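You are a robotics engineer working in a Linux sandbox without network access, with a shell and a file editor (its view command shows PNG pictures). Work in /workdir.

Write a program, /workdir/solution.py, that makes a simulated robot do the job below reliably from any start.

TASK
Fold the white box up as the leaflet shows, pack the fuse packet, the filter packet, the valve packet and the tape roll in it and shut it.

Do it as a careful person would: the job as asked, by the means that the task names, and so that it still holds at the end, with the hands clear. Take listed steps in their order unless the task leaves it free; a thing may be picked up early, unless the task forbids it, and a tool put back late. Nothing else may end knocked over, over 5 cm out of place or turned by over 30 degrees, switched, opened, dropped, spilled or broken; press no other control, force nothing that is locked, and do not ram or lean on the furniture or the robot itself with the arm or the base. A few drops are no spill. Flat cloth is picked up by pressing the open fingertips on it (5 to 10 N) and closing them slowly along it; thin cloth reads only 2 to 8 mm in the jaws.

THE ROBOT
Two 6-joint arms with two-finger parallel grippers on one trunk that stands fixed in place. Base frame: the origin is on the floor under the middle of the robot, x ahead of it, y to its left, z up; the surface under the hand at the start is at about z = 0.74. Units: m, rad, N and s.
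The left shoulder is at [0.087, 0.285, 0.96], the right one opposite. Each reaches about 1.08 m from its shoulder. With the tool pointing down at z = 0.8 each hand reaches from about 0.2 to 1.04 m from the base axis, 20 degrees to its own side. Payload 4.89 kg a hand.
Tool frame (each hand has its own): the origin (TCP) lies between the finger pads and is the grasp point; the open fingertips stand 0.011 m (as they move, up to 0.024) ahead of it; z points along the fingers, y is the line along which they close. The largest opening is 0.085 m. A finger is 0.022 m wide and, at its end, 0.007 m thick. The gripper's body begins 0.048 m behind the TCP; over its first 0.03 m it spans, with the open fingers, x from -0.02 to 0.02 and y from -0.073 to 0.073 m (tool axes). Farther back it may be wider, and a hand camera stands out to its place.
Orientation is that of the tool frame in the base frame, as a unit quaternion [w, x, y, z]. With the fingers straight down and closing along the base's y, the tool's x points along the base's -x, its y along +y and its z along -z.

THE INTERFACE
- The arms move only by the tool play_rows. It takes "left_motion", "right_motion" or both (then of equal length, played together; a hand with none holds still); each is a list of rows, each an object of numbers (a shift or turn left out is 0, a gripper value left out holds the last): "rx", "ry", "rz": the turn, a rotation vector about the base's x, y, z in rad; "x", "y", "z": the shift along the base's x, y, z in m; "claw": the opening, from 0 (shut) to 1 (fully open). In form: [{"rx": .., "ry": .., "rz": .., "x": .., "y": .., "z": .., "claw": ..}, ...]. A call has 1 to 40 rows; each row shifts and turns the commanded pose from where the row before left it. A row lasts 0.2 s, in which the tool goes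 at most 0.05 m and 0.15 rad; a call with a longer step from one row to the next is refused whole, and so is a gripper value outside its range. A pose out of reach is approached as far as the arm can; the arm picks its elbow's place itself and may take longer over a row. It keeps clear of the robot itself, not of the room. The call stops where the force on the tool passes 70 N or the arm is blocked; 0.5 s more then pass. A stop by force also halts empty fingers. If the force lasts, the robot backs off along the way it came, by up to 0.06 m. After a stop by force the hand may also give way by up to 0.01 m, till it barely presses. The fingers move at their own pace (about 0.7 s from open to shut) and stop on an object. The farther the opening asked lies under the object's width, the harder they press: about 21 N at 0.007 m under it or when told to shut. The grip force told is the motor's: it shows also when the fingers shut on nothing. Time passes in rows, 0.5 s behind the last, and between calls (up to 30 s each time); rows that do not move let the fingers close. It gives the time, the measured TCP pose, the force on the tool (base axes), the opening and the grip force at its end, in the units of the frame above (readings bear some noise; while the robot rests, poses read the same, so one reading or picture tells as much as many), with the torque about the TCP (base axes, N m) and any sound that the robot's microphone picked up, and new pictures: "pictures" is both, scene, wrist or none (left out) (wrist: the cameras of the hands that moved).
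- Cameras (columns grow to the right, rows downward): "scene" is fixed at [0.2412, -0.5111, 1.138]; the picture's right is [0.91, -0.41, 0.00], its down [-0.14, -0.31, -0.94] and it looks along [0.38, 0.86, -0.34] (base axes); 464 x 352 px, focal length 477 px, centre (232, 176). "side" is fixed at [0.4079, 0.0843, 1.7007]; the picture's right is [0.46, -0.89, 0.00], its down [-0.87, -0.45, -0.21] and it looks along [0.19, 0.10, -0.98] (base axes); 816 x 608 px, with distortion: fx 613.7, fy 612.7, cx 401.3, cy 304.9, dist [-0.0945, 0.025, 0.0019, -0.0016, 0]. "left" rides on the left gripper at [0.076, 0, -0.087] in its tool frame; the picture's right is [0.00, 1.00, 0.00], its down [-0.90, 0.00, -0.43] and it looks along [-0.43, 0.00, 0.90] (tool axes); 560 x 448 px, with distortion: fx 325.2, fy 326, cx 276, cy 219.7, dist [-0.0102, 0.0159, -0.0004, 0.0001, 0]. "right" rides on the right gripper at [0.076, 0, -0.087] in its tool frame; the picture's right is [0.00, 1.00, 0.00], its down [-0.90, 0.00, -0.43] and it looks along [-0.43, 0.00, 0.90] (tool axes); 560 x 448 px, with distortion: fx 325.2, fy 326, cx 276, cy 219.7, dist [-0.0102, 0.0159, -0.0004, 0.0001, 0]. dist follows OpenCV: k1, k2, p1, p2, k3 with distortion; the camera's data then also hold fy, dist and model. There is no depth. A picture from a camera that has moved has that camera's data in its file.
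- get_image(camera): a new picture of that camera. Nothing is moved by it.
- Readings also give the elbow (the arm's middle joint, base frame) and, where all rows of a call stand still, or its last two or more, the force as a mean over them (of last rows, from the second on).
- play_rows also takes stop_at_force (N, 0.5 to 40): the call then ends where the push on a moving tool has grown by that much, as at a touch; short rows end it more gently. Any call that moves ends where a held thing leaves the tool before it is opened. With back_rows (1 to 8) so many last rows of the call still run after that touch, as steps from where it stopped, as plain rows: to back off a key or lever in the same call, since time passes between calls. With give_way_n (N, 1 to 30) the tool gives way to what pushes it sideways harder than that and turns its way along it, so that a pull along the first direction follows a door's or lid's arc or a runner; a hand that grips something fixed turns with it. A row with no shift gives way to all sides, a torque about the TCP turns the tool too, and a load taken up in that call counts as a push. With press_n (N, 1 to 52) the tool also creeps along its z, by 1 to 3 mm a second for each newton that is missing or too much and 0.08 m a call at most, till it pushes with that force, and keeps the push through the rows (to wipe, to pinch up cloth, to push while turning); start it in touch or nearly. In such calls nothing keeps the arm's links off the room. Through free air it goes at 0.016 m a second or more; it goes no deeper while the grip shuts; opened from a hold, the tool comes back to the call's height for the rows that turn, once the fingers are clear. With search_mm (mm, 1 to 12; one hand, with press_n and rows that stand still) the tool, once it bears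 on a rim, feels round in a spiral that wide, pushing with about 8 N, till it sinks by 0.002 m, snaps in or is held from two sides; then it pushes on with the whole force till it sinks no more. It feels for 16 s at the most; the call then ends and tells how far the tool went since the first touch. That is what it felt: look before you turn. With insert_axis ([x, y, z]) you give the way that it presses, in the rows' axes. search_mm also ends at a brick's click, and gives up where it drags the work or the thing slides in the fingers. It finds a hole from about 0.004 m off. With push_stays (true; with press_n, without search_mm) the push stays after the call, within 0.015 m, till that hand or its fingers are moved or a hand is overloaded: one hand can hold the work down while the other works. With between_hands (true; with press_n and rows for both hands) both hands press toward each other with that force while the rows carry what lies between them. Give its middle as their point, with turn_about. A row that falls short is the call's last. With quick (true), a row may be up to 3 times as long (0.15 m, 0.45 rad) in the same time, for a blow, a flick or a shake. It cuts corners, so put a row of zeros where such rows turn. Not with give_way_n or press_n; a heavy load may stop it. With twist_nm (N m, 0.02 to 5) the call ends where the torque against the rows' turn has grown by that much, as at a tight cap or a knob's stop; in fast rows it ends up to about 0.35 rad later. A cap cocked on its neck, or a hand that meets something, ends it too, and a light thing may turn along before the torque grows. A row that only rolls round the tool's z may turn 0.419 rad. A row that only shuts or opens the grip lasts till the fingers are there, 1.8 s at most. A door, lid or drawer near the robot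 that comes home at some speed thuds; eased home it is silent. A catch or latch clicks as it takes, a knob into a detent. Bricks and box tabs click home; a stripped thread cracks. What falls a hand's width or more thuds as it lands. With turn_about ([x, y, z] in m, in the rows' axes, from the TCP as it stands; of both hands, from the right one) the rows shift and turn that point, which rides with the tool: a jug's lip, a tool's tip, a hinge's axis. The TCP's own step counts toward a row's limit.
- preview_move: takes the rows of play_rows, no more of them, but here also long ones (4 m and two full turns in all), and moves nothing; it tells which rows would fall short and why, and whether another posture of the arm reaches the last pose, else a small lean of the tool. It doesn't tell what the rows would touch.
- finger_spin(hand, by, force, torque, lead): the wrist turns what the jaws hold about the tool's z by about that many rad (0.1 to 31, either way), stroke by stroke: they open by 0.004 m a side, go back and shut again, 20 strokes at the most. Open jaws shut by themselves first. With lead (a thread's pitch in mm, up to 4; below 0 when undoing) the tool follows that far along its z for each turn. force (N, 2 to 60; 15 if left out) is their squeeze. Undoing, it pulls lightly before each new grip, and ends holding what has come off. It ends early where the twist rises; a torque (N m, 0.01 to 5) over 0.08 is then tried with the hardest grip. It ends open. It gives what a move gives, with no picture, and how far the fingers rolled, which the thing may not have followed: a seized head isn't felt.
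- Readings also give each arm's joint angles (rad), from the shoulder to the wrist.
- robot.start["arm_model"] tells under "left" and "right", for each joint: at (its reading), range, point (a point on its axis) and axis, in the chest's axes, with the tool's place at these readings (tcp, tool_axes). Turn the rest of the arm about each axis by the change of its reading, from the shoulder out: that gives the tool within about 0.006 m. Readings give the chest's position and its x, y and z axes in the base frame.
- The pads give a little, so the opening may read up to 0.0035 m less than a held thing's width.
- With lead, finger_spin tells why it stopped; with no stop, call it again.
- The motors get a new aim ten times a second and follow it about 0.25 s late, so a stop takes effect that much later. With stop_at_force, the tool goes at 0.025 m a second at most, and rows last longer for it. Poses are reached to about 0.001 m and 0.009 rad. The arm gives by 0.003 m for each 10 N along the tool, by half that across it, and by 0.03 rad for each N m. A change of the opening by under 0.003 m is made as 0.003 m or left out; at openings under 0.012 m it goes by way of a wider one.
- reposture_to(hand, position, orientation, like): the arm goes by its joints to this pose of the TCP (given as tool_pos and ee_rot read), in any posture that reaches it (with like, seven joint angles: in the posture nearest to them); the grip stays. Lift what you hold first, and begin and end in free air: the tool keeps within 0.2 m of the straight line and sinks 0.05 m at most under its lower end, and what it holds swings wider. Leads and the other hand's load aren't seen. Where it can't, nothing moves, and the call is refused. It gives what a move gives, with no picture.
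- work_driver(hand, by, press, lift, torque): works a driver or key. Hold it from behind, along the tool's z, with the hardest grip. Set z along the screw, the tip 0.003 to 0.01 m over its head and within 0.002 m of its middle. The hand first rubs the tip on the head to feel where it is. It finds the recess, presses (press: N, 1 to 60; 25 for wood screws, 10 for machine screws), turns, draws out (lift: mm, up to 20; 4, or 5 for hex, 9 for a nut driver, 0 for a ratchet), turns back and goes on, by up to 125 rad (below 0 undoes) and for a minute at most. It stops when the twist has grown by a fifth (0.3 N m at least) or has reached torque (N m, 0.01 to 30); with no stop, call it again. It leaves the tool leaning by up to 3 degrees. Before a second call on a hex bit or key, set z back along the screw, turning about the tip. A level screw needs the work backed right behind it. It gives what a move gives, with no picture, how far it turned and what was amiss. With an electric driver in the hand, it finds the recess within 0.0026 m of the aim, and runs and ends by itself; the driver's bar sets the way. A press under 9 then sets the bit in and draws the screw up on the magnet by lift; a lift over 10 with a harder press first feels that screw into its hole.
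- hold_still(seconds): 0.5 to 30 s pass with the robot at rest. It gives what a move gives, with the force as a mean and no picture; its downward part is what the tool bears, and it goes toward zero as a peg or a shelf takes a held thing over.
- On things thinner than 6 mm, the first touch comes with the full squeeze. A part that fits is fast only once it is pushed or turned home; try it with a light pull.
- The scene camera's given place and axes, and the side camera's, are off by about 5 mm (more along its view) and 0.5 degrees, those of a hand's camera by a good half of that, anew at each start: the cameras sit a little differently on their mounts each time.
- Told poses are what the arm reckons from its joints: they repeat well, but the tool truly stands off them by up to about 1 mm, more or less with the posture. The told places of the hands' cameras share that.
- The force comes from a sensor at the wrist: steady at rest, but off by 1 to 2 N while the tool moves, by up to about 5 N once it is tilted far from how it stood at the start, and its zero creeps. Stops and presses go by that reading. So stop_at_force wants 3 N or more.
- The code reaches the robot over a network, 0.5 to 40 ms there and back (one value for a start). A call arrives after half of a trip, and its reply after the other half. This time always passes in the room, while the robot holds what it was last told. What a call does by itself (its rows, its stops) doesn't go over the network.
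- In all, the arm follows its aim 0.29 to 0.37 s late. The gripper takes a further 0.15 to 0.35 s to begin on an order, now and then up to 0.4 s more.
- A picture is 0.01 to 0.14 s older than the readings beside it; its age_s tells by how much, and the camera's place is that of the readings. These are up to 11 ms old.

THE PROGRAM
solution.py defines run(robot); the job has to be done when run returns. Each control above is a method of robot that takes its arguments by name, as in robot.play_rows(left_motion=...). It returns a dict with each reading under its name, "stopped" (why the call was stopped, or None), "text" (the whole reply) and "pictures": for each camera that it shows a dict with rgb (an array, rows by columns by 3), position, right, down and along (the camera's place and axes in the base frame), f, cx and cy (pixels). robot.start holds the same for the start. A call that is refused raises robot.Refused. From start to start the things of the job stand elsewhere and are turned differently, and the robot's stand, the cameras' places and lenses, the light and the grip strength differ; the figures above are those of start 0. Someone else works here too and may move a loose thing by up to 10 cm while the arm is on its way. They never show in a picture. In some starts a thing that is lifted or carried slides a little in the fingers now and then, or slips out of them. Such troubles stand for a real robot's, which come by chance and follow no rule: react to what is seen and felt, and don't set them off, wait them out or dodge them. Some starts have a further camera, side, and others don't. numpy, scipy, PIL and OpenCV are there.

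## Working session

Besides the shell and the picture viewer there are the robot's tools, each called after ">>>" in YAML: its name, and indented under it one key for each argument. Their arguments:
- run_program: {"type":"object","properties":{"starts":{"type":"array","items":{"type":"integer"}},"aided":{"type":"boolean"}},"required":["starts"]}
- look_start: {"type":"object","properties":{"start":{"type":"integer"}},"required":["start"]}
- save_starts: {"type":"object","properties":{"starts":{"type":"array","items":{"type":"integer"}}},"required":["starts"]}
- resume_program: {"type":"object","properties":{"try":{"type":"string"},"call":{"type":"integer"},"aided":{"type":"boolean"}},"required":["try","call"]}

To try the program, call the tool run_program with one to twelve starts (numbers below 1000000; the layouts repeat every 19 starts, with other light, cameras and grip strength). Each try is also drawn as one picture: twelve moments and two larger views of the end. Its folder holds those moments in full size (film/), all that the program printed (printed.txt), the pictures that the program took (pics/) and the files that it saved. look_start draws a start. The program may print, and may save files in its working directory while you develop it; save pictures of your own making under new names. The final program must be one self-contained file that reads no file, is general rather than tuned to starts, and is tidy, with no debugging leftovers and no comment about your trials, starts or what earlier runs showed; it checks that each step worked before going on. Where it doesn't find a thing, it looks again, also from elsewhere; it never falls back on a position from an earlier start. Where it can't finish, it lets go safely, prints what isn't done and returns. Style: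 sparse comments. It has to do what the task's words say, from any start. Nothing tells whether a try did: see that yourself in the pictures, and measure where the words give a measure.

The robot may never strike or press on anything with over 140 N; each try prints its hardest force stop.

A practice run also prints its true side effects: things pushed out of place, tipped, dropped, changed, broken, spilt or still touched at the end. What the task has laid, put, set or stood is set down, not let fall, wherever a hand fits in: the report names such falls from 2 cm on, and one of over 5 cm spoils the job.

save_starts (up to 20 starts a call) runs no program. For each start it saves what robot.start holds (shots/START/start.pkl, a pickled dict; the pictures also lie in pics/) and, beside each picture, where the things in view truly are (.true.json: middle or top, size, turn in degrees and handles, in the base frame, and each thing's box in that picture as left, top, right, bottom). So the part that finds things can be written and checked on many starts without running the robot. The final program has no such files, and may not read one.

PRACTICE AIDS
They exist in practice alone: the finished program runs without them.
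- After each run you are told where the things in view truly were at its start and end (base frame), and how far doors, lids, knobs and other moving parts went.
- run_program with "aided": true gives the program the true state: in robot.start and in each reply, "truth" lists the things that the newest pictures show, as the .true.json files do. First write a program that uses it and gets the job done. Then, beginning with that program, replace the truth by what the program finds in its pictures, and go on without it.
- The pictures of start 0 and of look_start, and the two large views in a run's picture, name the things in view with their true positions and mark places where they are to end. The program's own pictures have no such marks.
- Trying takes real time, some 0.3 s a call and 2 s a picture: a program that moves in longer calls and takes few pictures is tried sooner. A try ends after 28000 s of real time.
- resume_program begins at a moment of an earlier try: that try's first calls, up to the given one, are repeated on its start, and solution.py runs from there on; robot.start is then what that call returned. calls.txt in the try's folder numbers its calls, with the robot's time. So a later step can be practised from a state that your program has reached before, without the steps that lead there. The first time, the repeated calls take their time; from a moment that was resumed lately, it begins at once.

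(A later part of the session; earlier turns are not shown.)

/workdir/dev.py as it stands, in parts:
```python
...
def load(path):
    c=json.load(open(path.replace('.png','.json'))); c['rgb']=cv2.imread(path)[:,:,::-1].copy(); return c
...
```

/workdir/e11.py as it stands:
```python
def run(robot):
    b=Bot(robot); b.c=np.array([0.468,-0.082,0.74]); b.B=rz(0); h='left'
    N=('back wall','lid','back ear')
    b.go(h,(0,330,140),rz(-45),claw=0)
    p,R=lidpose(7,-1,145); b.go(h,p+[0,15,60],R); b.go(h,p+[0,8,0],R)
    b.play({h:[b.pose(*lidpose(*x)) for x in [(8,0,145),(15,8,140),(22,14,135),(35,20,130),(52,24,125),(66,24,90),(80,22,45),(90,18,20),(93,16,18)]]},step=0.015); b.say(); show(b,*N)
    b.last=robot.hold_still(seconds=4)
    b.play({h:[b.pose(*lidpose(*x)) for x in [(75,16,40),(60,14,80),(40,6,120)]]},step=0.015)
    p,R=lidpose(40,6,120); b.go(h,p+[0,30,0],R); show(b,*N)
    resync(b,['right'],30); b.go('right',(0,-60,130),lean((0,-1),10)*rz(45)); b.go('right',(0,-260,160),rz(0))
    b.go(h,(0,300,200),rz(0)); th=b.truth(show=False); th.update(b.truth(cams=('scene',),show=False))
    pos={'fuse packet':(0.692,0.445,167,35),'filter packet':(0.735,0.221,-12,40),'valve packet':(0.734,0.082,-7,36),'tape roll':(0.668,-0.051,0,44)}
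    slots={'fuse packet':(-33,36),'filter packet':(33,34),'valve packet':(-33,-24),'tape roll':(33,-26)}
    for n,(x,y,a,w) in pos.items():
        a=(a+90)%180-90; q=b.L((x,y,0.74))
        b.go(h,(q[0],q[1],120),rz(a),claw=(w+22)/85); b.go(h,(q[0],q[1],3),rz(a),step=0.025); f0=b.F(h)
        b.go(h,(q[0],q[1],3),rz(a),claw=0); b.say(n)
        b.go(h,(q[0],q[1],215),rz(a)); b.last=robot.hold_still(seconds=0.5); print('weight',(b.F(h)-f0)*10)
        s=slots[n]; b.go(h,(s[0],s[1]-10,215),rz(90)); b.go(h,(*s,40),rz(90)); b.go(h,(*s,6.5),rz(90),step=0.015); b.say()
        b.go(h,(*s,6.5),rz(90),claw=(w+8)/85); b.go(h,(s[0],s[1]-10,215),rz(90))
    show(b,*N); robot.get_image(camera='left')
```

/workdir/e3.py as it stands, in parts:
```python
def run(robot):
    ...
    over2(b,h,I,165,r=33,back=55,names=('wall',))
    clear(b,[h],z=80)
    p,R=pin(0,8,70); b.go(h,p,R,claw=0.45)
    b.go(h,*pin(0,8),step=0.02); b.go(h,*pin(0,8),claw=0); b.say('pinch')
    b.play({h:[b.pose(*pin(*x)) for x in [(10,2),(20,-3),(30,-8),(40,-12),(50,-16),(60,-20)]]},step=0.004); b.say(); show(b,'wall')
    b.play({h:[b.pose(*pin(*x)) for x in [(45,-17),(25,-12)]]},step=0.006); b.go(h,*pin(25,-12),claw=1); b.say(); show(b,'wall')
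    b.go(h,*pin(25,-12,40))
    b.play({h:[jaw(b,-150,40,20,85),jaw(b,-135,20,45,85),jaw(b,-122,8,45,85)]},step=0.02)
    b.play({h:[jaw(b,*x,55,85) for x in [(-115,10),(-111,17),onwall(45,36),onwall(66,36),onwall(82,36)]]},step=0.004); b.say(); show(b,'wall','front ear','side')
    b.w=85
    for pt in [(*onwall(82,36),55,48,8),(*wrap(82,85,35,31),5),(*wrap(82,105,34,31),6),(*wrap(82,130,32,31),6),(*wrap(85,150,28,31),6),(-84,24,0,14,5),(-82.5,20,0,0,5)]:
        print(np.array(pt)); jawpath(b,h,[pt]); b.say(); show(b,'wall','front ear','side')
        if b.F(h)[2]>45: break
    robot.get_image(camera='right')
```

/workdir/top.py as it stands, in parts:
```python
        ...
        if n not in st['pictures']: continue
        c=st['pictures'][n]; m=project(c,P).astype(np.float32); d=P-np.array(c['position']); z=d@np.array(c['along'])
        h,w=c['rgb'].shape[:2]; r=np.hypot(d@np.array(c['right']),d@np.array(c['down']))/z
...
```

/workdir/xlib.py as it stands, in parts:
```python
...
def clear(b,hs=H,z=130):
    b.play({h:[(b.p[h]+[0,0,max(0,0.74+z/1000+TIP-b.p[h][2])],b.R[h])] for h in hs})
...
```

```bash
mkdir -p /workdir/src && cd /workdir && cat > src/p0_head.py <<'EOF'
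"""Fold the flat white box, pack the three packets and the tape roll in it, and shut it.

Lengths are in mm, angles in degrees.  The box's own axes start at the middle of its
floor: u runs across it (away from the robot), v toward the lid, z up from the table.
"""
import cv2
import numpy as np
from scipy.optimize import least_squares
from scipy.spatial.transform import Rotation

HANDS = ('left', 'right')
TABLE = 740.0
CARD = 3.0
U, V, Z = np.eye(3)


class Trouble(Exception):
    """A step did not go as planned."""


def vec(*values):
    return np.array(values, float)


def cs(angle):
    return np.cos(np.radians(angle)), np.sin(np.radians(angle))


def turn(angle, axis=Z):
    return Rotation.from_rotvec(np.radians(angle) * np.asarray(axis, float))


def lean(toward, angle, yaw=0):
    """A hand turned by yaw about the vertical, its top then tipped toward a direction."""
    return turn(angle, np.cross(Z, toward)) * turn(yaw)


def fold_angle(angle):
    return (angle + 90) % 180 - 90


EOF
cat > src/p1_see.py <<'EOF'
# ---------------------------------------------------------------- the blank's shape

def mirrored(outline):
    flipped = [(-u, v) for u, v in outline]
    return flipped[1::-1] + flipped[:1:-1]


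def blank_panels():
    """Each panel's parent and its flat outline, anticlockwise, beginning with its crease."""
    panels = {
        'floor': (None, [(-91.5, -81.5), (91.5, -81.5), (91.5, 81.5), (-91.5, 81.5)]),
        'front': ('floor', [(92.5, -81.5), (-92.5, -81.5), (-92.5, -129.7), (92.5, -129.7)]),
        'rim': ('front', [(92.5, -129.7), (-92.5, -129.7), (-92.5, -136.4), (92.5, -136.4)]),
        'inner': ('rim', [(89, -136.4), (-89, -136.4), (-87, -181.5), (87, -181.5)]),
        'back': ('floor', [(-92.5, 81.5), (92.5, 81.5), (92.5, 129.6), (-92.5, 129.6)]),
        'lid': ('back', [(-87, 129.6), (87, 129.6), (87, 282.6), (-87, 282.6)]),
        'flap': ('lid', [(-81, 282.6), (81, 282.6), (70, 322), (-70, 322)]),
    }
    paired = {
        'side': ('floor', [(91.5, 78.3), (91.5, -78.3), (140, -78.3), (140, 78.3)]),
        'front ear': ('side', [(138, -78.3), (94, -78.3), (94, -137), (127, -137), (138, -120)]),
        'back ear': ('side', [(94, 78.3), (138, 78.3), (138, 116), (127, 133), (94, 133)]),
        'wing': ('lid', [(87, 276), (87, 136), (96, 139), (105, 146), (116, 158), (127, 178), (127, 258)]),
    }
    for name, (parent, outline) in paired.items():
        for which, shape in (('far ', outline), ('near ', mirrored(outline))):
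            panels[which + name] = (which + parent if parent in paired else parent, shape)
    return panels


class Panel:
    def __init__(self, parent, outline, creases):
        self.parent = parent
        corners = np.c_[outline, np.zeros(len(outline))]
        sides = np.roll(corners, -1, 0) - corners
        lengths = np.linalg.norm(sides, axis=1)
        along = sides / lengths[:, None]
        self.pivot, self.axis = corners[0] + Z * CARD / 2, along[0]
        outward = np.cross(along, Z)
        self.normals = np.vstack([outward, Z, -Z])
        self.offsets = np.r_[(outward * corners).sum(1), CARD, 0]
        self.white = np.array([any(np.abs(np.array(crease) @ n[:2] - d).max() < 0.1 for crease in creases)
                               for n, d in zip(outward, self.offsets)] + [True, True])
        marks = [(corner + way * s + Z * z, way) for corner, way, length in zip(corners, along, lengths)
                 for s in np.arange(3, length - 2, 4.5) for z in (0, CARD)]
        self.points, self.tangents = map(np.array, zip(*marks))


def make_panels():
    shapes = blank_panels()
    return {name: Panel(parent, outline,
                        [outline[:2]] + [shape[:2] for above, shape in shapes.values() if above == name])
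            for name, (parent, outline) in shapes.items()}


PANELS = make_panels()


class Carton:
    """Where the box is (x, y, yaw) and how far each panel is folded."""

    def __init__(self, state=None):
        self.state = dict(state or dict.fromkeys(['x', 'y', 'yaw', *PANELS], 0.0))

    def __getitem__(self, name):
        return self.state[name]

    def but(self, changes):
        return Carton({**self.state, **changes})

    def world(self, point):
        return vec(self['x'], self['y'], TABLE) + turn(self['yaw']).apply(point)

    def local(self, point):
        return turn(-self['yaw']).apply(point - vec(self['x'], self['y'], TABLE))

    def frames(self):
        frames = {}
        for name, panel in PANELS.items():
            if panel.parent is None:
                frames[name] = turn(self['yaw']).as_matrix(), vec(self['x'], self['y'], TABLE)
            else:
                axes, origin = frames[panel.parent]
                fold = cv2.Rodrigues(panel.axis * np.radians(self[name]))[0]
                frames[name] = axes @ fold, origin + axes @ (panel.pivot - fold @ panel.pivot)
        return frames

    def cast(self, eye, rays):
        """Depth at which each ray meets the box, and whether it meets a white face there."""
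        depth, white = np.full(len(rays), np.inf), np.zeros(len(rays), bool)
        for name, (axes, origin) in self.frames().items():
            panel = PANELS[name]
            normals = panel.normals @ axes.T
            slope = rays @ normals.T + 1e-12
            reach = (panel.offsets - normals @ (eye - origin)) / slope
            entry = np.where(slope < 0, reach, -np.inf)
            face, first = entry.argmax(1), entry.max(1)
            hit = (first > 0) & (first < depth) & (first < np.where(slope > 0, reach, np.inf).min(1))
            depth[hit], white[hit] = first[hit], panel.white[face[hit]]
        return depth, white

    def edges(self, view, names=PANELS):
        """Marks on these panels where the view should show white card end."""
        frames = self.frames()
        owner = np.concatenate([[name] * len(PANELS[name].points) for name in names])
        flat = np.vstack([PANELS[name].points for name in names])
        points = np.vstack([PANELS[name].points @ frames[name][0].T + frames[name][1] for name in names])
        tangents = np.vstack([PANELS[name].tangents @ frames[name][0].T for name in names])
        pixels, depth = view.project(points)
        along = view.project(points + tangents)[0] - pixels
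        across = along[:, ::-1] * [1, -1] / (np.linalg.norm(along, axis=1, keepdims=True) + 1e-9)
        keep = view.sees(pixels) & (depth > 30)
        owner, flat, pixels, depth, across = (a[keep] for a in (owner, flat, pixels, depth, across))
        probes = pixels + vec(-1.8, -0.15, 0.15, 1.8)[:, None, None] * across
        met, white = (a.reshape(4, -1) for a in self.cast(view.eye, view.rays(probes.reshape(-1, 2))))
        keep = ((white[0] == white[1]) & (white[1] != white[2]) & (white[2] == white[3])
                & (np.abs(np.where(white[1], met[1], met[2]) - depth) < 3))
        return owner[keep], flat[keep], pixels[keep], np.where(white[1][:, None], across, -across)[keep]


# ---------------------------------------------------------------- pictures

FINGER = np.array([(x, y, z) for xs, ys, z in (((-15, 15), (37, 56), 15), ((-22, 22), (30, 85), -38),
                                               ((-30, 25), (20, 90), -60)) for x in xs for y in ys], float)


def sample(image, pixels):
    at = np.asarray(pixels, np.float32).reshape(-1, np.shape(pixels)[-2], 2)
    return cv2.remap(image, at[..., 0], at[..., 1], cv2.INTER_LINEAR,
                     borderMode=cv2.BORDER_REPLICATE).reshape(np.shape(pixels)[:-1] + image.shape[2:])


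class View:
    """A picture from a wrist camera, taken with open fingers."""

    def __init__(self, hand, picture, tool, mount):
        self.hand = hand
        self.focal, self.centre = vec(picture['f'], picture.get('fy', picture['f'])), vec(picture['cx'], picture['cy'])
        lens = np.array([[self.focal[0], 0, self.centre[0]], [0, self.focal[1], self.centre[1]], [0, 0, 1]])
        rgb = cv2.undistort(np.ascontiguousarray(picture['rgb']), lens, np.array(picture.get('dist', [0] * 5), float))
        self.colour = np.log(cv2.GaussianBlur(rgb.astype(np.float32), (0, 0), 0.8) + 4)
        self.warmth = np.clip(self.colour[..., 0] - self.colour[..., 2], -0.5, 1.1)
        self.told = 1000 * vec(*picture['position']), np.array([picture[k] for k in ('right', 'down', 'along')])
        self.mount(mount)
        self.clear = np.zeros(rgb.shape[:2], np.uint8)
        self.clear[6:-24, 6:-6] = 1
        for side in (1, -1):
            outline = self.project(tool[0] + tool[1].apply(FINGER * [1, side, 1]))[0]
            cv2.fillConvexPoly(self.clear, cv2.convexHull(outline.astype(np.int32)), 0)

    def mount(self, error):
        """Correct the told place by a shift and a turn in the camera's own axes."""
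        eye, axes = self.told
        self.eye, self.axes = eye + error[:3] @ axes, cv2.Rodrigues(np.radians(error[3:]))[0] @ axes

    def project(self, points):
        seen = (points - self.eye) @ self.axes.T
        return self.centre + self.focal * seen[..., :2] / np.maximum(seen[..., 2:], 1), seen[..., 2]

    def rays(self, pixels):
        return np.c_[(pixels - self.centre) / self.focal, np.ones(len(pixels))] @ self.axes

    def on_plane(self, pixels, height):
        rays = self.rays(pixels)
        return self.eye + rays * ((TABLE + height - self.eye[2]) / np.minimum(rays[:, 2:], -1e-3))

    def sees(self, pixels):
        at = np.clip(np.round(pixels).astype(int), 0, np.array(self.clear.shape[::-1]) - 1)
        return self.clear[at[..., 1], at[..., 0]] > 0

    def contrast(self, pixels, outward, width):
        """How plainly card gives way to something warmer at these places, from -1 to 1."""
        step = sample(self.warmth, pixels + width * outward) - sample(self.warmth, pixels - width * outward)
        return np.clip(step / 0.25, -1, 1)

    def nearest_edge(self, pixels, outward, reach):
        offsets = np.arange(-reach - 1, reach + 1.1, 0.5)
        line = pixels[:, None] + offsets[:, None] * outward[:, None]
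        aside = outward[:, None, ::-1] * [1, -1]
        profile = sum(sample(self.warmth, line + k * aside) for k in (-1.5, 0, 1.5)) / 3
        rise = profile[:, 4:] - profile[:, :-4]
        offsets = offsets[2:-2]
        best = (rise * (1 - 0.4 * (offsets / reach) ** 2)).argmax(1)
        peak = rise[np.arange(len(best)), best]
        weight = np.clip(rise - 0.6 * peak[:, None], 0, None) * (np.abs(offsets - offsets[best, None]) < 2.1) + 1e-9
        found = pixels + outward * (weight @ offsets / weight.sum(1))[:, None]
        return found, (peak > 0.09) & self.sees(found)


# ---------------------------------------------------------------- finding the box

CELL = 4.0
GRID = np.stack(np.meshgrid(np.arange(0, 1100, CELL), np.arange(-520, 760, CELL), [TABLE], indexing='ij'), -1)[:, :, 0]


def table_map(view, image):
    pixels, depth = view.project(GRID)
    return sample(image, pixels), view.sees(pixels) & (depth > 30)


def locate(carton, views, yaws):
    """Coarse search of the whole table for the box's white shape."""
    half = 90
    patch = np.stack(np.meshgrid(*[np.arange(-half, half + 1) * CELL] * 2, [0], indexing='ij'), -1)[:, :, 0]
    pairs = []
    for view in views:
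        warmth, seen = table_map(view, view.warmth)
        split = np.percentile(warmth[seen], 75) - 0.33
        card = np.where(seen, np.clip((split - warmth) / 0.1, -1, 1), 0).astype(np.float32)
        rays = (patch + carton.world(0 * Z) - view.eye).reshape(-1, 3)
        shape = np.isfinite(carton.cast(view.eye, rays)[0]).reshape(patch.shape[:2]).astype(np.float32)
        rim = cv2.dilate(shape, np.ones((9, 9))) - shape
        core = cv2.erode(shape, np.ones((9, 9)))
        pairs.append((np.pad(card, half), shape - 0.8 * core - rim))
    best = (-np.inf,)
    for yaw in yaws:
        spin = cv2.getRotationMatrix2D((half, half), yaw - carton['yaw'], 1)
        score = sum(cv2.matchTemplate(card, cv2.warpAffine(shape, spin, shape.shape), cv2.TM_CCORR)
                    for card, shape in pairs)
        x, y, _ = GRID[np.unravel_index(score.argmax(), score.shape)]
        best = max(best, (score.max(), x, y, yaw))
    return carton.but(dict(zip(('x', 'y', 'yaw'), best[1:])))


def refine(carton, views, free=(), reaches=(8, 4, 2.5), names=PANELS, mounts=None):
    """Fit the box's place, the free folds and, if given, the cameras' mounts to the edges seen."""
    keys = ['x', 'y', 'yaw', *free]
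    hands = list(mounts or ())
    for reach in reaches:
        matches = []
        for view in views:
            owner, flat, pixels, outward = carton.edges(view, names)
            if len(owner):
                found, ok = view.nearest_edge(pixels, outward, reach)
                groups = [(name, ok & (owner == name)) for name in set(owner[ok])]
                matches += [(view, name, flat[k], found[k], outward[k]) for name, k in groups]
        first = np.r_[[carton[k] for k in keys], [e for hand in hands for e in mounts[hand]]]

        def misfit(values):
            errors = dict(zip(hands, values[len(keys):].reshape(-1, 6)))
            for each in views if errors else ():
                each.mount(errors[each.hand])
            frames = carton.but(dict(zip(keys, values))).frames()
            gaps = [((each.project(flat @ frames[name][0].T + frames[name][1])[0] - found) * outward).sum(1)
                    for each, name, flat, found, outward in matches]
            priors = [0.02 * (values - first)[:len(keys)]] + [e / np.repeat([3.0, 0.3], 3) for e in errors.values()]
            return np.concatenate(gaps + priors)

        values = least_squares(misfit, first, loss='cauchy', f_scale=reach / 4, max_nfev=12).x
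        misfit(values)
        carton = carton.but(dict(zip(keys, values)))
        for hand, error in zip(hands, values[len(keys):].reshape(-1, 6)):
            mounts[hand] = error
    return carton


def support(carton, views, names=PANELS, width=2.0):
    """The summed contrast along these panels' edges, and the number of marks on them."""
    total = count = 0
    for view in views:
        _, _, pixels, outward = carton.edges(view, names)
        if len(pixels):
            total, count = total + view.contrast(pixels, outward, width).sum(), count + len(pixels)
    return total, count


EOF
cat > vt.py <<'EOF'
import glob,json,time,sys
exec(open('src/p0_head.py').read()+open('src/p1_see.py').read())
np.set_printoptions(precision=2,suppress=True,linewidth=200)
DOWN=Rotation.from_matrix(np.diag([-1.,1,-1]))
def loadview(path,mount=None):
    c=json.load(open(path.replace('.png','.json'))); c['rgb']=cv2.imread(path)[:,:,::-1].copy()
    A=np.array([c[k] for k in('right','down','along')]); T=np.array([[0,1,0],[-.902,0,-.431],[-.431,0,.902]])
    R=Rotation.from_matrix(A.T@T); p=1000*np.array(c['position'])-R.apply([76,0,-87])
    v=View('left' if 'left' in path else 'right',c,(p,R),np.zeros(6) if mount is None else mount); v.bgr=cv2.imread(path); v.path=path
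    return v
def draw(c,v,sc=1):
    im=(255*(np.clip(np.exp(v.colour[...,::-1])-4,0,255)/255)**.7).astype(np.uint8); im[v.clear==0]//=2
    im=cv2.resize(im,None,fx=sc,fy=sc,interpolation=cv2.INTER_CUBIC)
    o,f,p,n=c.edges(v)
    if len(p):
        k=v.contrast(p,n,2)
        for q,g in zip(p,k): cv2.circle(im,tuple(np.round((q+.5)*sc-.5).astype(int)),1,(0,255,0) if g>.4 else (0,0,255),-1)
    return im
def sheet(ims,cols,name='v/m.jpg'):
    ims=list(ims)
    while len(ims)%cols: ims.append(ims[0]*0)
    cv2.imwrite(name,np.vstack([np.hstack(ims[i:i+cols]) for i in range(0,len(ims),cols)]),[1,92])
EOF
cat > t1.py <<'EOF'
from vt import *
import pickle
for s in (9,15,17):
    f=sorted(x for x in glob.glob(f'runs/044_start{s}/pics/*.png') if ('left' in x or 'right' in x) and '/000_' not in x)
    vs=[loadview(x) for x in f]; t=time.time()
    c=locate(Carton().but({'x':500,'y':100}),vs[:4],np.arange(-60,61,3)); t1=time.time(); p0=[c[k] for k in('x','y','yaw')]
    c=refine(c,vs[:4]); print(s,p0,np.array([c[k] for k in('x','y','yaw')]),support(c,vs[:4]),t1-t,time.time()-t1)
    c2=locate(c,vs[4:],np.arange(-30,31,3)); m={h:np.zeros(6) for h in HANDS}; t=time.time()
    c2=refine(c2,vs[4:],mounts=m); print(np.array([c2[k] for k in('x','y','yaw')]),support(c2,vs[4:]),m,time.time()-t)
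    for v in vs[:4]: v.mount(m[v.hand])
    c=refine(c,vs[:4]); print('  after',np.array([c[k] for k in('x','y','yaw')]),support(c,vs[:4]))
    res={}
    for v in vs[4:]:
        o,fl,p,n=c2.edges(v); q,ok=v.nearest_edge(p,n,3); d=((q-p)*n).sum(1)*v.project(c2.world(fl))[1]/325
        for a,b,e in zip(o[ok],fl[ok],d[ok]):
            P=PANELS[a]; k=np.abs(P.normals[:-2]@b-P.offsets[:-2]).argmin(); res.setdefault((a,k),[]).append(e)
    print({f'{a}{k}':round(float(np.median(e)),1) for (a,k),e in sorted(res.items()) if len(e)>3})
sheet([draw(c2,v) for v in vs[4:]],3)
EOF
python3 t1.py
```

```text
9 [np.float64(396.0), np.float64(204.0), np.int64(-33)] [397.7  204.02 -33.72] (np.float32(529.9887), 690) 0.6409001350402832 0.3058435916900635
[373.96  76.83 -14.01] (np.float32(805.2835), 1026) {'left': array([ 1.02,  0.67, -1.74,  0.09,  0.13, -0.37]), 'right': array([ 2.12,  0.95, -2.15, -0.01,  0.  , -0.74])} 0.9957611560821533
  after [397.43 203.02 -33.98] (np.float32(589.8079), 695)
{'back2': 0.9, 'back3': -0.8, 'far back ear1': -0.7, 'far back ear2': -0.4, 'far back ear3': 1.3, 'far back ear4': 0.6, 'far front ear2': 2.9, 'far front ear3': 1.1, 'far front ear4': -0.1, 'far side2': -0.0, 'far wing1': 1.9, 'far wing2': 1.9, 'far wing3': 0.8, 'far wing4': -0.0, 'far wing5': 0.0, 'far wing6': 1.1, 'flap1': 0.7, 'flap2': 0.1, 'flap3': 1.7, 'inner1': -0.4, 'inner2': 2.7, 'inner3': -0.1, 'lid1': 0.9, 'lid2': 0.0, 'lid3': 1.5, 'near back ear1': 0.1, 'near back ear2': 0.9, 'near back ear3': -0.2, 'near back ear4': -0.3, 'near front ear1': 0.3, 'near front ear2': 1.5, 'near front ear3': 2.9, 'near side2': -0.8, 'near wing1': 0.7, 'near wing2': 0.3, 'near wing3': 0.1, 'near wing4': 1.3, 'near wing5': 2.1, 'near wing6': 2.2}
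15 [np.float64(332.0), np.float64(196.0), np.int64(-15)] [334.13 196.39 -14.88] (np.float32(520.28235), 672) 0.5803070068359375 0.3309440612792969
[373.47  75.19  -5.81] (np.float32(837.3957), 941) {'left': array([-0.09, -3.3 ,  5.06,  0.13, -0.07,  0.05]), 'right': array([ 5.02, -0.32,  7.82, -0.46,  0.29,  0.  ])} 1.0022966861724854
  after [332.99 196.59 -14.89] (np.float32(590.471), 671)
{'back2': 1.6, 'back3': -0.9, 'far back ear1': -0.5, 'far back ear2': -0.0, 'far back ear3': 2.4, 'far back ear4': -0.1, 'far front ear2': 0.5, 'far front ear3': -0.3, 'far front ear4': -0.1, 'far side2': -0.1, 'far wing1': 0.0, 'far wing2': 0.5, 'far wing3': 0.0, 'far wing4': -0.9, 'far wing5': -0.4, 'far wing6': 1.8, 'flap1': 0.8, 'flap2': 1.0, 'flap3': 2.0, 'inner1': -0.3, 'inner2': 0.4, 'inner3': -0.5, 'lid1': 0.8, 'lid2': 1.4, 'lid3': 1.2, 'near back ear1': 0.3, 'near back ear2': 1.9, 'near back ear3': -0.2, 'near back ear4': -0.8, 'near front ear1': 0.1, 'near front ear2': -0.2, 'near front ear3': 0.7, 'near side2': -0.6, 'near wing1': 1.6, 'near wing2': -0.1, 'near wing3': -0.5, 'near wing4': 0.4, 'near wing5': 1.0, 'near wing6': 0.8}
17 [np.float64(408.0), np.float64(56.0), np.int64(-18)] [413.22  54.89 -16.83] (np.float32(603.3057), 872) 0.5863463878631592 0.3479907512664795
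[396.51  33.51  -8.01] (np.float32(886.0971), 1089) {'left': array([ 3.59, -2.95,  3.97, -0.03, -0.05,  0.04]), 'right': array([-3.44,  5.31,  9.95, -0.6 ,  0.12,  0.28])} 1.0041553974151611
  after [410.37  56.97 -16.95] (np.float32(757.9072), 842)
{'back2': 0.7, 'back3': -0.5, 'far back ear2': -0.7, 'far back ear3': 1.0, 'far front ear2': 0.5, 'far front ear3': 0.6, 'far front ear4': -0.1, 'far side2': 0.0, 'far wing1': 1.4, 'far wing2': 1.5, 'far wing3': 0.8, 'far wing4': -0.2, 'far wing5': 0.0, 'far wing6': 1.0, 'flap1': 0.9, 'flap2': -0.1, 'flap3': 0.8, 'inner1': -0.2, 'inner2': 2.2, 'inner3': -0.3, 'lid1': 0.5, 'lid2': 0.2, 'lid3': 1.1, 'near back ear1': -0.4, 'near back ear2': 1.2, 'near back ear3': 0.1, 'near back ear4': -0.5, 'near front ear1': -0.3, 'near front ear2': 0.3, 'near front ear3': 0.8, 'near side2': -0.1, 'near wing1': 0.8, 'near wing2': 0.0, 'near wing3': -0.1, 'near wing4': 0.8, 'near wing5': 1.6, 'near wing6': 1.7}
```

```bash
cd /workdir && cat > t2.py <<'EOF'
from vt import *
f=sorted(x for x in glob.glob(f'runs/044_start15/pics/*.png') if ('left' in x or 'right' in x) and '/000_' not in x)
vs=[loadview(x) for x in f][4:]
c=locate(Carton().but({'x':500,'y':100}),vs,np.arange(-30,31,3)); m={h:np.zeros(6) for h in HANDS}; c=refine(c,vs,mounts=m)
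s=3.4
Uu,Vv=np.meshgrid(np.arange(-150,150,1/s),np.arange(-195,335,1/s),indexing='ij')
P=c.world(np.stack([Uu,Vv,Uu*0+3],-1).reshape(-1,3)).reshape(Uu.shape+(3,))
acc=0;w=0
for v in vs:
    p,d=v.project(P); k=v.sees(p)/d**6*1e14; raw=v.bgr.astype(np.float32)
    acc=acc+sample(np.exp(v.colour[...,::-1]),p)*k[...,None]; w=w+k
im=np.clip(acc/(w[...,None]+1e-12)*1.3,0,255).astype(np.uint8).copy()
for n,(p,o) in blank_panels().items():
    o=np.array(o); cv2.polylines(im,[np.round(np.c_[(o[:,1]+195)*s,(o[:,0]+150)*s]*8).astype(np.int32)],True,(0,0,255),1,cv2.LINE_AA,3)
cv2.imwrite('v/m.jpg',im,[1,92])
EOF
python3 t2.py
```

```text
(no output)
```

View /workdir/v/m.jpg

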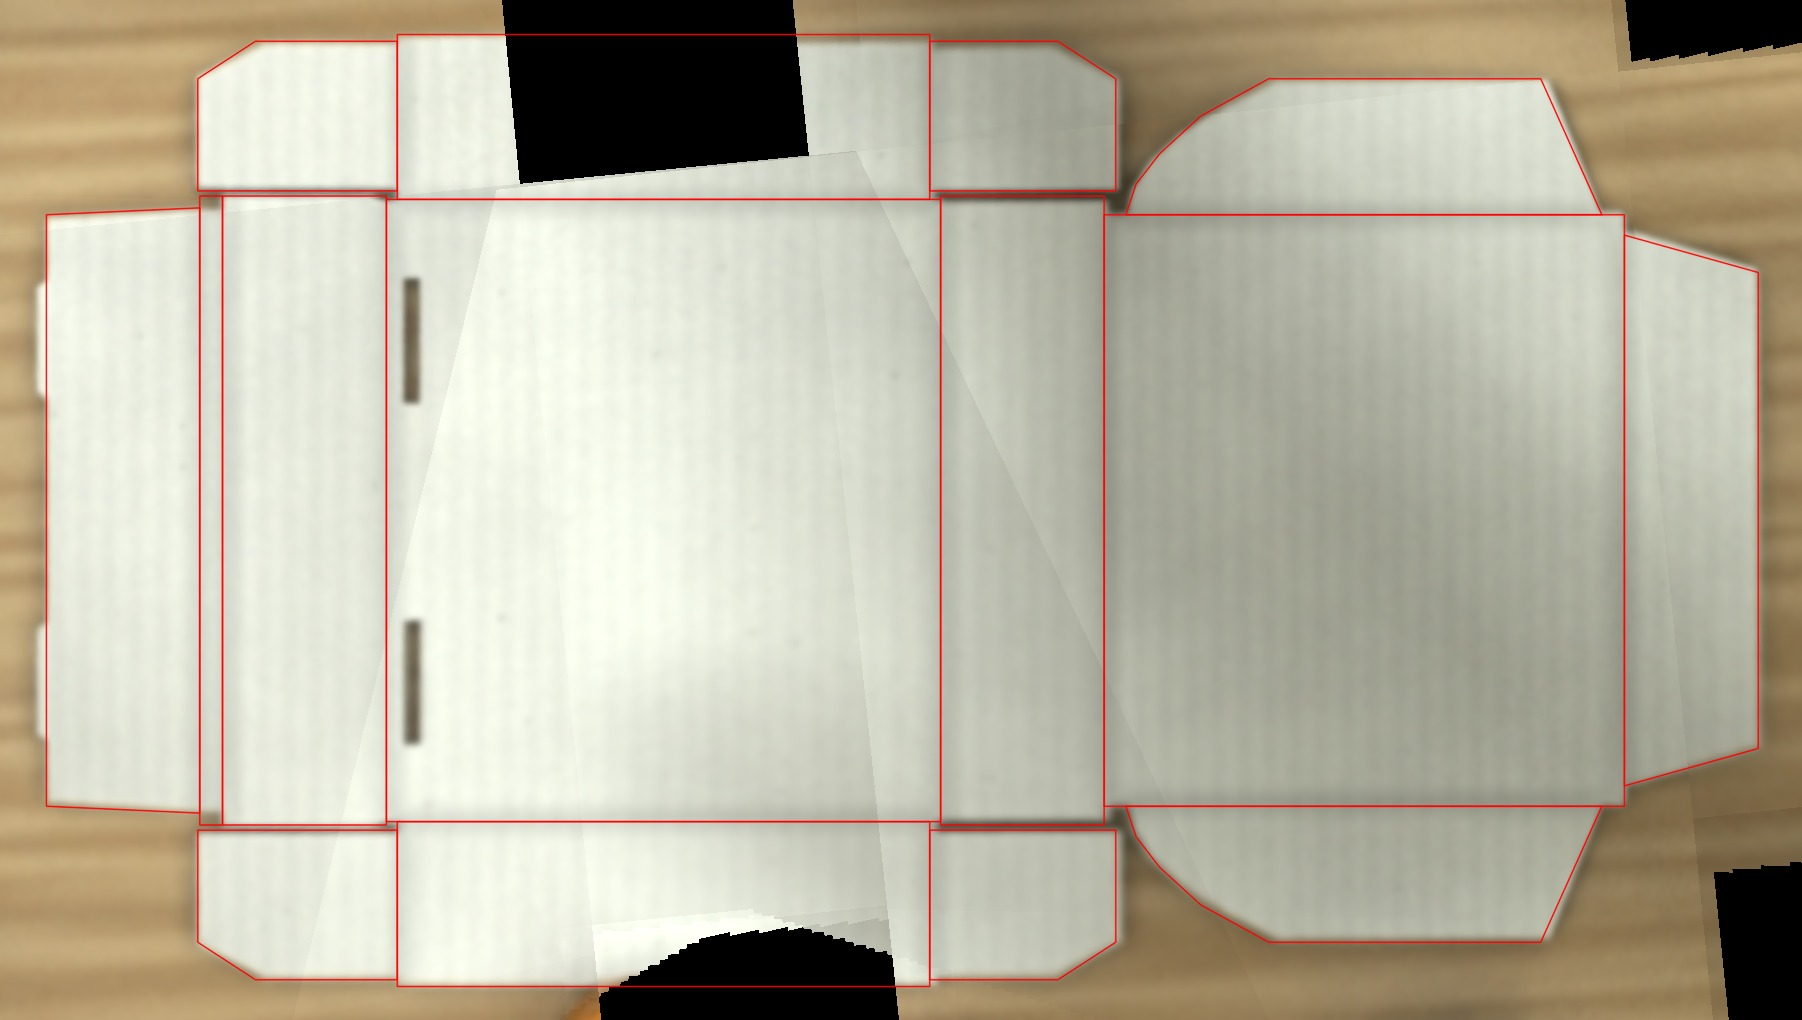

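```bash
cd /workdir && sed -i "s/\[(92.5, -129.7), (-92.5, -129.7), (-92.5, -136.4), (92.5, -136.4)\]/[(89, -129.7), (-89, -129.7), (-89, -136.4), (89, -136.4)]/" src/p1_see.py && cat > t3.py <<'EOF'
from vt import *
import scipy.sparse as sp
D=[];keys={}
for s in (9,15,17):
    f=sorted(x for x in glob.glob(f'runs/044_start{s}/pics/*.png') if ('left' in x or 'right' in x) and '/000_' not in x)
    vs=[loadview(x) for x in f]; m={h:np.zeros(6) for h in HANDS}
    c2=locate(Carton().but({'x':500,'y':100}),vs[4:],np.arange(-30,31,3)); c2=refine(c2,vs[4:],mounts=m)
    for v in vs[:4]: v.mount(m[v.hand])
    c=refine(locate(c2,vs[:4],np.arange(-45,46,3)),vs[:4]); M=[]
    for i,v in enumerate(vs):
        cc=c if i<4 else c2
        o,fl,p,n=cc.edges(v); q,ok=v.nearest_edge(p,n,4); o,fl,q,n=o[ok],fl[ok],q[ok],n[ok]; ki=[];N=[]
        for a,b in zip(o,fl):
            P=PANELS[a]; k=np.abs(P.normals[:-2]@b-P.offsets[:-2]).argmin(); nn=P.normals[k]
            tag=(a.replace('far ','').replace('near ',''),round(abs(nn[0]),2),round(nn[1],2))
            if tag==('inner',0,-1): tag+=(34<abs(b[0])<66,)
            ki.append(keys.setdefault(tag,len(keys))); N.append(nn)
        M.append((v,i>=4,fl,q,n,np.array(ki),np.array(N)))
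    D.append((M,np.r_[[cc[k] for cc in(c,c2) for k in('x','y','yaw')],m['left'],m['right']]))
K=len(keys)
def f(x):
    out=[x[:K]*0.3]
    for j,(M,_) in enumerate(D):
        y=x[K+1+18*j:K+1+18*j+18]; out+=[y[6:]/np.tile(np.repeat([3,.3],3),2)]
        for v,e,fl,q,n,ki,N in M:
            v.mount(y[6:12] if v.hand=='left' else y[12:]); p=y[3:6] if e else y[:3]
            out.append(((v.project(turn(p[2]).apply(fl+N*x[ki,None])+[p[0],p[1],TABLE])[0]-q)*n).sum(1)+x[K])
    return np.concatenate(out)
r=least_squares(f,np.r_[np.zeros(K+1),np.concatenate([d[1] for d in D])],loss='cauchy',f_scale=.6,max_nfev=25)
print('bias px',r.x[K],'med',np.median(abs(r.fun)))
for k,i in sorted(keys.items(),key=str): print(k[0],*k[1:],round(r.x[i],2),sum((m[5]==i).sum() for d in D for m in d[0]))
print(r.x[K+1:].reshape(3,18))
EOF
python3 t3.py
```

```text
bias px 0.9890311052762375 med 0.23838588909734582
back ear 0.0 1.0 0.63 281
back ear 0.84 0.54 -0.31 130
back ear 1.0 0.0 -0.61 294
back 0.0 1.0 0.32 18
back 1.0 0.0 -1.18 44
flap 0.0 1.0 0.82 338
flap 0.96 0.27 1.06 206
floor 1.0 0.0 -0.61 2
front ear 0.0 -1.0 0.89 221
front ear 0.84 -0.54 -0.28 122
front ear 1.0 0.0 -0.8 308
front 0.0 -1.0 0.61 6
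front 1.0 0.0 -1.12 1
inner 0.0 -1.0 False 0.74 456
inner 0.0 -1.0 True 3.15 232
inner 1.0 -0.04 -1.02 337
lid 0.0 1.0 0.81 29
lid 1.0 0.0 0.84 61
rim 1.0 0.0 -0.78 28
side 1.0 0.0 -0.69 730
wing 0.32 -0.95 0.26 47
wing 0.41 0.91 1.59 265
wing 0.61 -0.79 0.7 83
wing 0.74 -0.68 0.04 126
wing 0.88 -0.48 -0.69 155
wing 1.0 0.0 0.07 552
[[398.37 204.41 -33.89 373.73  75.72 -13.99   0.79   1.71  -4.02   0.04   0.11  -0.33   0.84   1.28  -2.72   0.01  -0.22  -0.76]
 [333.71 197.89 -15.01 373.4   75.95  -5.83  -0.85  -1.39   2.6   -0.03  -0.19  -0.24   3.8   -2.81   6.75  -0.     0.14  -0.04]
 [410.72  55.57 -17.04 396.37  32.57  -8.11   3.95  -2.07   1.36  -0.02   0.02  -0.03  -1.26   0.66   7.75  -0.05   0.43   0.22]]
```

```bash
cd /workdir && python3 - <<'EOF'
s=open('src/p1_see.py').read()
old=s[s.index("    def nearest_edge"):s.index("# ---------------------------------------------------------------- finding the box")]
new='''    def nearest_edge(self, pixels, outward, reach):
        """The edge is picked by its change of colour, then placed by its change of brightness."""
        offsets = np.arange(-reach - 3, reach + 3.1, 0.5)
        line = pixels[:, None] + offsets[:, None] * outward[:, None]
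        aside = outward[:, None, ::-1] * [1, -1]
        warmth, blue = (sum(sample(image, line + k * aside) for k in (-1.5, 0, 1.5)) / 3
                        for image in (self.warmth, self.blue))
        offsets = offsets[2:-2]
        rise = warmth[:, 4:] - warmth[:, :-4]
        best = (rise * (1 - 0.4 * (offsets / reach) ** 2) * (np.abs(offsets) <= reach)).argmax(1)
        peak = rise[np.arange(len(best)), best]
        near = np.abs(offsets - offsets[best, None]) < 2.6
        change = near * (np.abs(blue[:, 4:] - blue[:, :-4]) / (near * blue[:, 2:-2]).max(1, keepdims=True) + 0.2 * rise)
        weight = np.clip(change - 0.6 * change.max(1, keepdims=True), 0, None) + 1e-9
        found = pixels + outward * (weight @ offsets / weight.sum(1))[:, None]
        return found, (peak > 0.09) & self.sees(found)


'''
s=s.replace(old,new).replace("        self.told =","        self.blue = np.exp(self.colour[..., 2])\n        self.told =")
open('src/p1_see.py','w').write(s)
EOF
python3 t3.py
```

```text
bias px 0.4170383077087423 med 0.21624700877452524
back ear 0.0 1.0 0.69 283
back ear 0.84 0.54 -0.21 130
back ear 1.0 0.0 -0.62 296
back 0.0 1.0 0.29 19
back 1.0 0.0 -0.93 44
flap 0.0 1.0 0.99 339
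flap 0.96 0.27 1.13 207
floor 1.0 0.0 1.29 1
front ear 0.0 -1.0 0.91 220
front ear 0.84 -0.54 -0.35 122
front ear 1.0 0.0 -0.79 310
front 0.0 -1.0 0.65 6
front 1.0 0.0 -0.35 1
inner 0.0 -1.0 False 0.71 461
inner 0.0 -1.0 True 3.49 246
inner 1.0 -0.04 -1.0 338
lid 0.0 1.0 0.78 30
lid 1.0 0.0 0.57 60
rim 1.0 0.0 -0.65 30
side 1.0 0.0 -0.68 736
wing 0.32 -0.95 0.13 49
wing 0.41 0.91 1.74 265
wing 0.61 -0.79 0.49 85
wing 0.74 -0.68 -0.13 126
wing 0.88 -0.48 -0.81 155
wing 1.0 0.0 0.07 552
[[398.15 204.3  -33.9  373.68  75.39 -13.99   0.6    1.93  -4.28   0.     0.08  -0.34   1.27   1.53  -2.94  -0.06  -0.15  -0.75]
 [333.57 197.96 -15.02 373.38  75.83  -5.83  -1.19  -1.2    2.53  -0.06  -0.25  -0.26   3.85  -2.94   6.73  -0.02   0.15  -0.03]
 [410.43  55.5  -17.07 396.27  32.34  -8.13   3.85  -2.09   1.57  -0.04   0.01  -0.06  -1.05   0.25   7.62  -0.03   0.45   0.19]]
```

```bash
cd /workdir && python3 - <<'EOF'
s=open('src/p1_see.py').read()
for a,b in [
 ("[(92.5, -81.5), (-92.5, -81.5), (-92.5, -129.7), (92.5, -129.7)]","[(91.5, -81.5), (-91.5, -81.5), (-91.5, -129.7), (91.5, -129.7)]"),
 ("[(89, -129.7), (-89, -129.7), (-89, -136.4), (89, -136.4)]","[(88.3, -129.7), (-88.3, -129.7), (-88.3, -136.4), (88.3, -136.4)]"),
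 ("[(89, -136.4), (-89, -136.4), (-87, -181.5), (87, -181.5)]","[(88, -136.4), (-88, -136.4), (-86, -181.7), (86, -181.7)]"),
 ("[(-92.5, 81.5), (92.5, 81.5), (92.5, 129.6), (-92.5, 129.6)]","[(-91.5, 81.5), (91.5, 81.5), (91.5, 129.6), (-91.5, 129.6)]"),
 ("[(-81, 282.6), (81, 282.6), (70, 322), (-70, 322)]","[(-82.3, 282.6), (82.3, 282.6), (71, 323.4), (-71, 323.4)]"),
 ("(140, -78.3), (140, 78.3)","(139.3, -78.3), (139.3, 78.3)"),
 ("[(138, -78.3), (94, -78.3), (94, -137), (127, -137), (138, -120)]","[(137.3, -78.3), (94, -78.3), (94, -137.4), (126, -137.4), (137.3, -120)]"),
 ("[(94, 78.3), (138, 78.3), (138, 116), (127, 133), (94, 133)]","[(94, 78.3), (137.3, 78.3), (137.3, 117), (126, 134.2), (94, 134.2)]"),
 ("[(87, 276), (87, 136), (96, 139), (105, 146), (116, 158), (127, 178), (127, 258)]","[(87, 278.4), (87, 136.3), (96, 139.2), (105, 146.2), (116, 159.4), (127, 180),\n                         (127, 260.4)]"),
 ("        self.points, self.tangents = map(np.array, zip(*marks))","        off_tabs = [(p, way) for p, way in marks if not (p[1] < -181 and 31 < abs(p[0]) < 69)]\n        self.points, self.tangents = map(np.array, zip(*off_tabs))"),
 ("(weight @ offsets / weight.sum(1))[:, None]","(weight @ offsets / weight.sum(1) - 0.4)[:, None]"),
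]:
    assert a in s,a; s=s.replace(a,b)
open('src/p1_see.py','w').write(s)
EOF
cat > t4.py <<'EOF'
from vt import *
im=np.zeros((700,900,3),np.uint8)
cols={'fuse packet':(0,255,0),'filter packet':(255,120,0),'valve packet':(0,0,255),'tape roll':(0,170,255),'table':(160,160,160),'heater bar':(255,0,255),'drip tray':(255,255,0)}
for s in range(19):
  for h in HANDS:
    p=f'shots/{s}/pics/000_{h}.png'; v=loadview(p); th={t['name']:t for t in json.load(open(p[:-4]+'.true.json'))['things']}
    b=[t for f in glob.glob(f'shots/{s}/pics/*.true.json') for t in json.load(open(f))['things'] if t['name']=='white box'][0]
    c=Carton().but(dict(x=b['centre'][0]*1000,y=b['centre'][1]*1000,yaw=b['yaw']))
    px=np.mgrid[0:560:6,0:448:6].reshape(2,-1).T.astype(float); px=px[v.sees(px)]; w=c.cast(v.eye,v.rays(px))[1]
    if w.sum()<50: continue
    wb=np.median(sample(v.colour,px[w]),0); C=v.colour-wb
    def put(q,col):
        for r,bb in zip(q[:,0]-q[:,1],q[:,2]-q[:,1]): cv2.circle(im,(int(400+r*220),int(250-bb*220)),1,col,-1)
    put(sample(C,px[~w][::25]),cols['table'])
    for n,t in th.items():
        if n in cols:
            l,tp,r,bt=t['box']; q=C[max(tp,0):bt,max(l,0):r].reshape(-1,3); put(q[np.random.rand(len(q))<80/max(len(q),1)],cols[n])
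for k in np.arange(-1.5,2.1,.5):
    cv2.line(im,(int(400+k*220),0),(int(400+k*220),700),(70,70,70)); cv2.putText(im,str(k),(int(400+k*220),690),0,.5,(255,255,255))
    cv2.line(im,(0,int(250-k*220)),(900,int(250-k*220)),(70,70,70)); cv2.putText(im,str(k),(0,int(250-k*220)),0,.5,(255,255,255))
cv2.imwrite('v/m.jpg',im)
EOF
python3 t4.py
```

```text
Traceback (most recent call last):
  File "/workdir/t4.py", line 17, in <module>
    l,tp,r,bt=t['box']; q=C[max(tp,0):bt,max(l,0):r].reshape(-1,3); put(q[np.random.rand(len(q))<80/max(len(q),1)],cols[n])
              ~^^^^^^^
KeyError: 'box'
```

View /workdir/v/m.jpg

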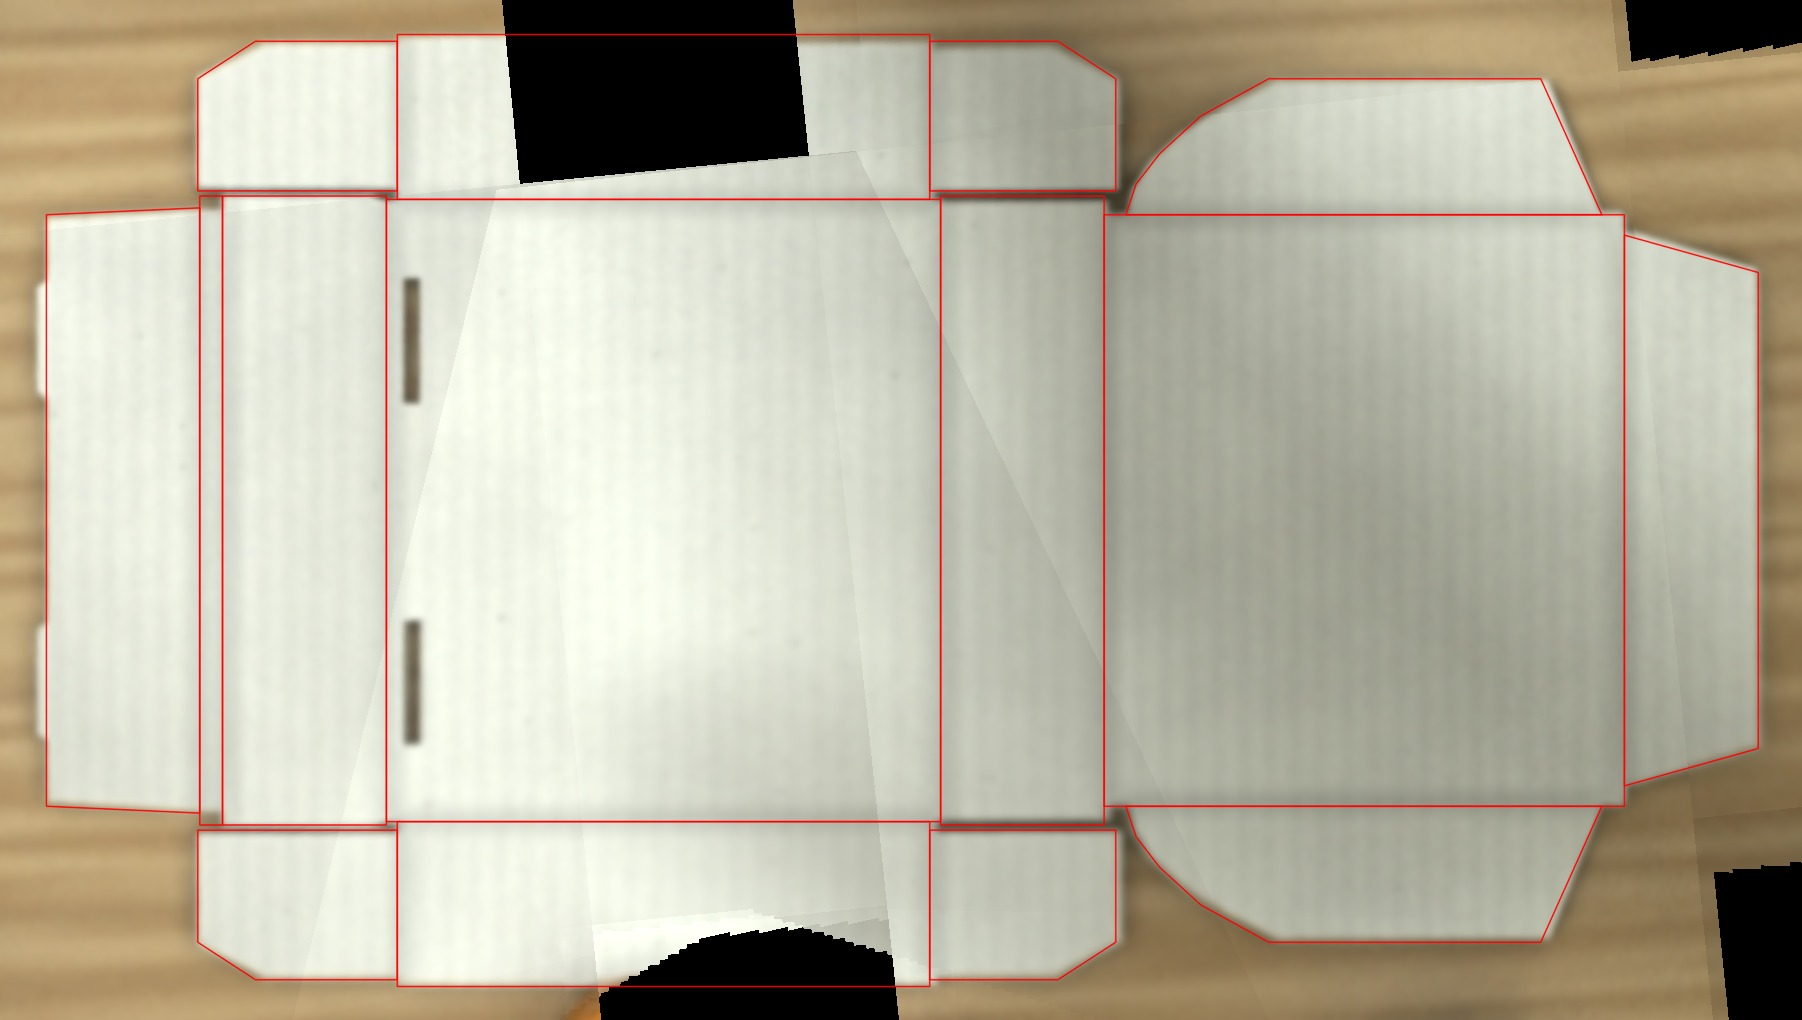

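```bash
cd /workdir && sed -i "s/if n in cols:/if n in cols and 'box' in t:/" t4.py && python3 t4.py && cp v/m.jpg v/col.jpg
```

```text
(no output)
```

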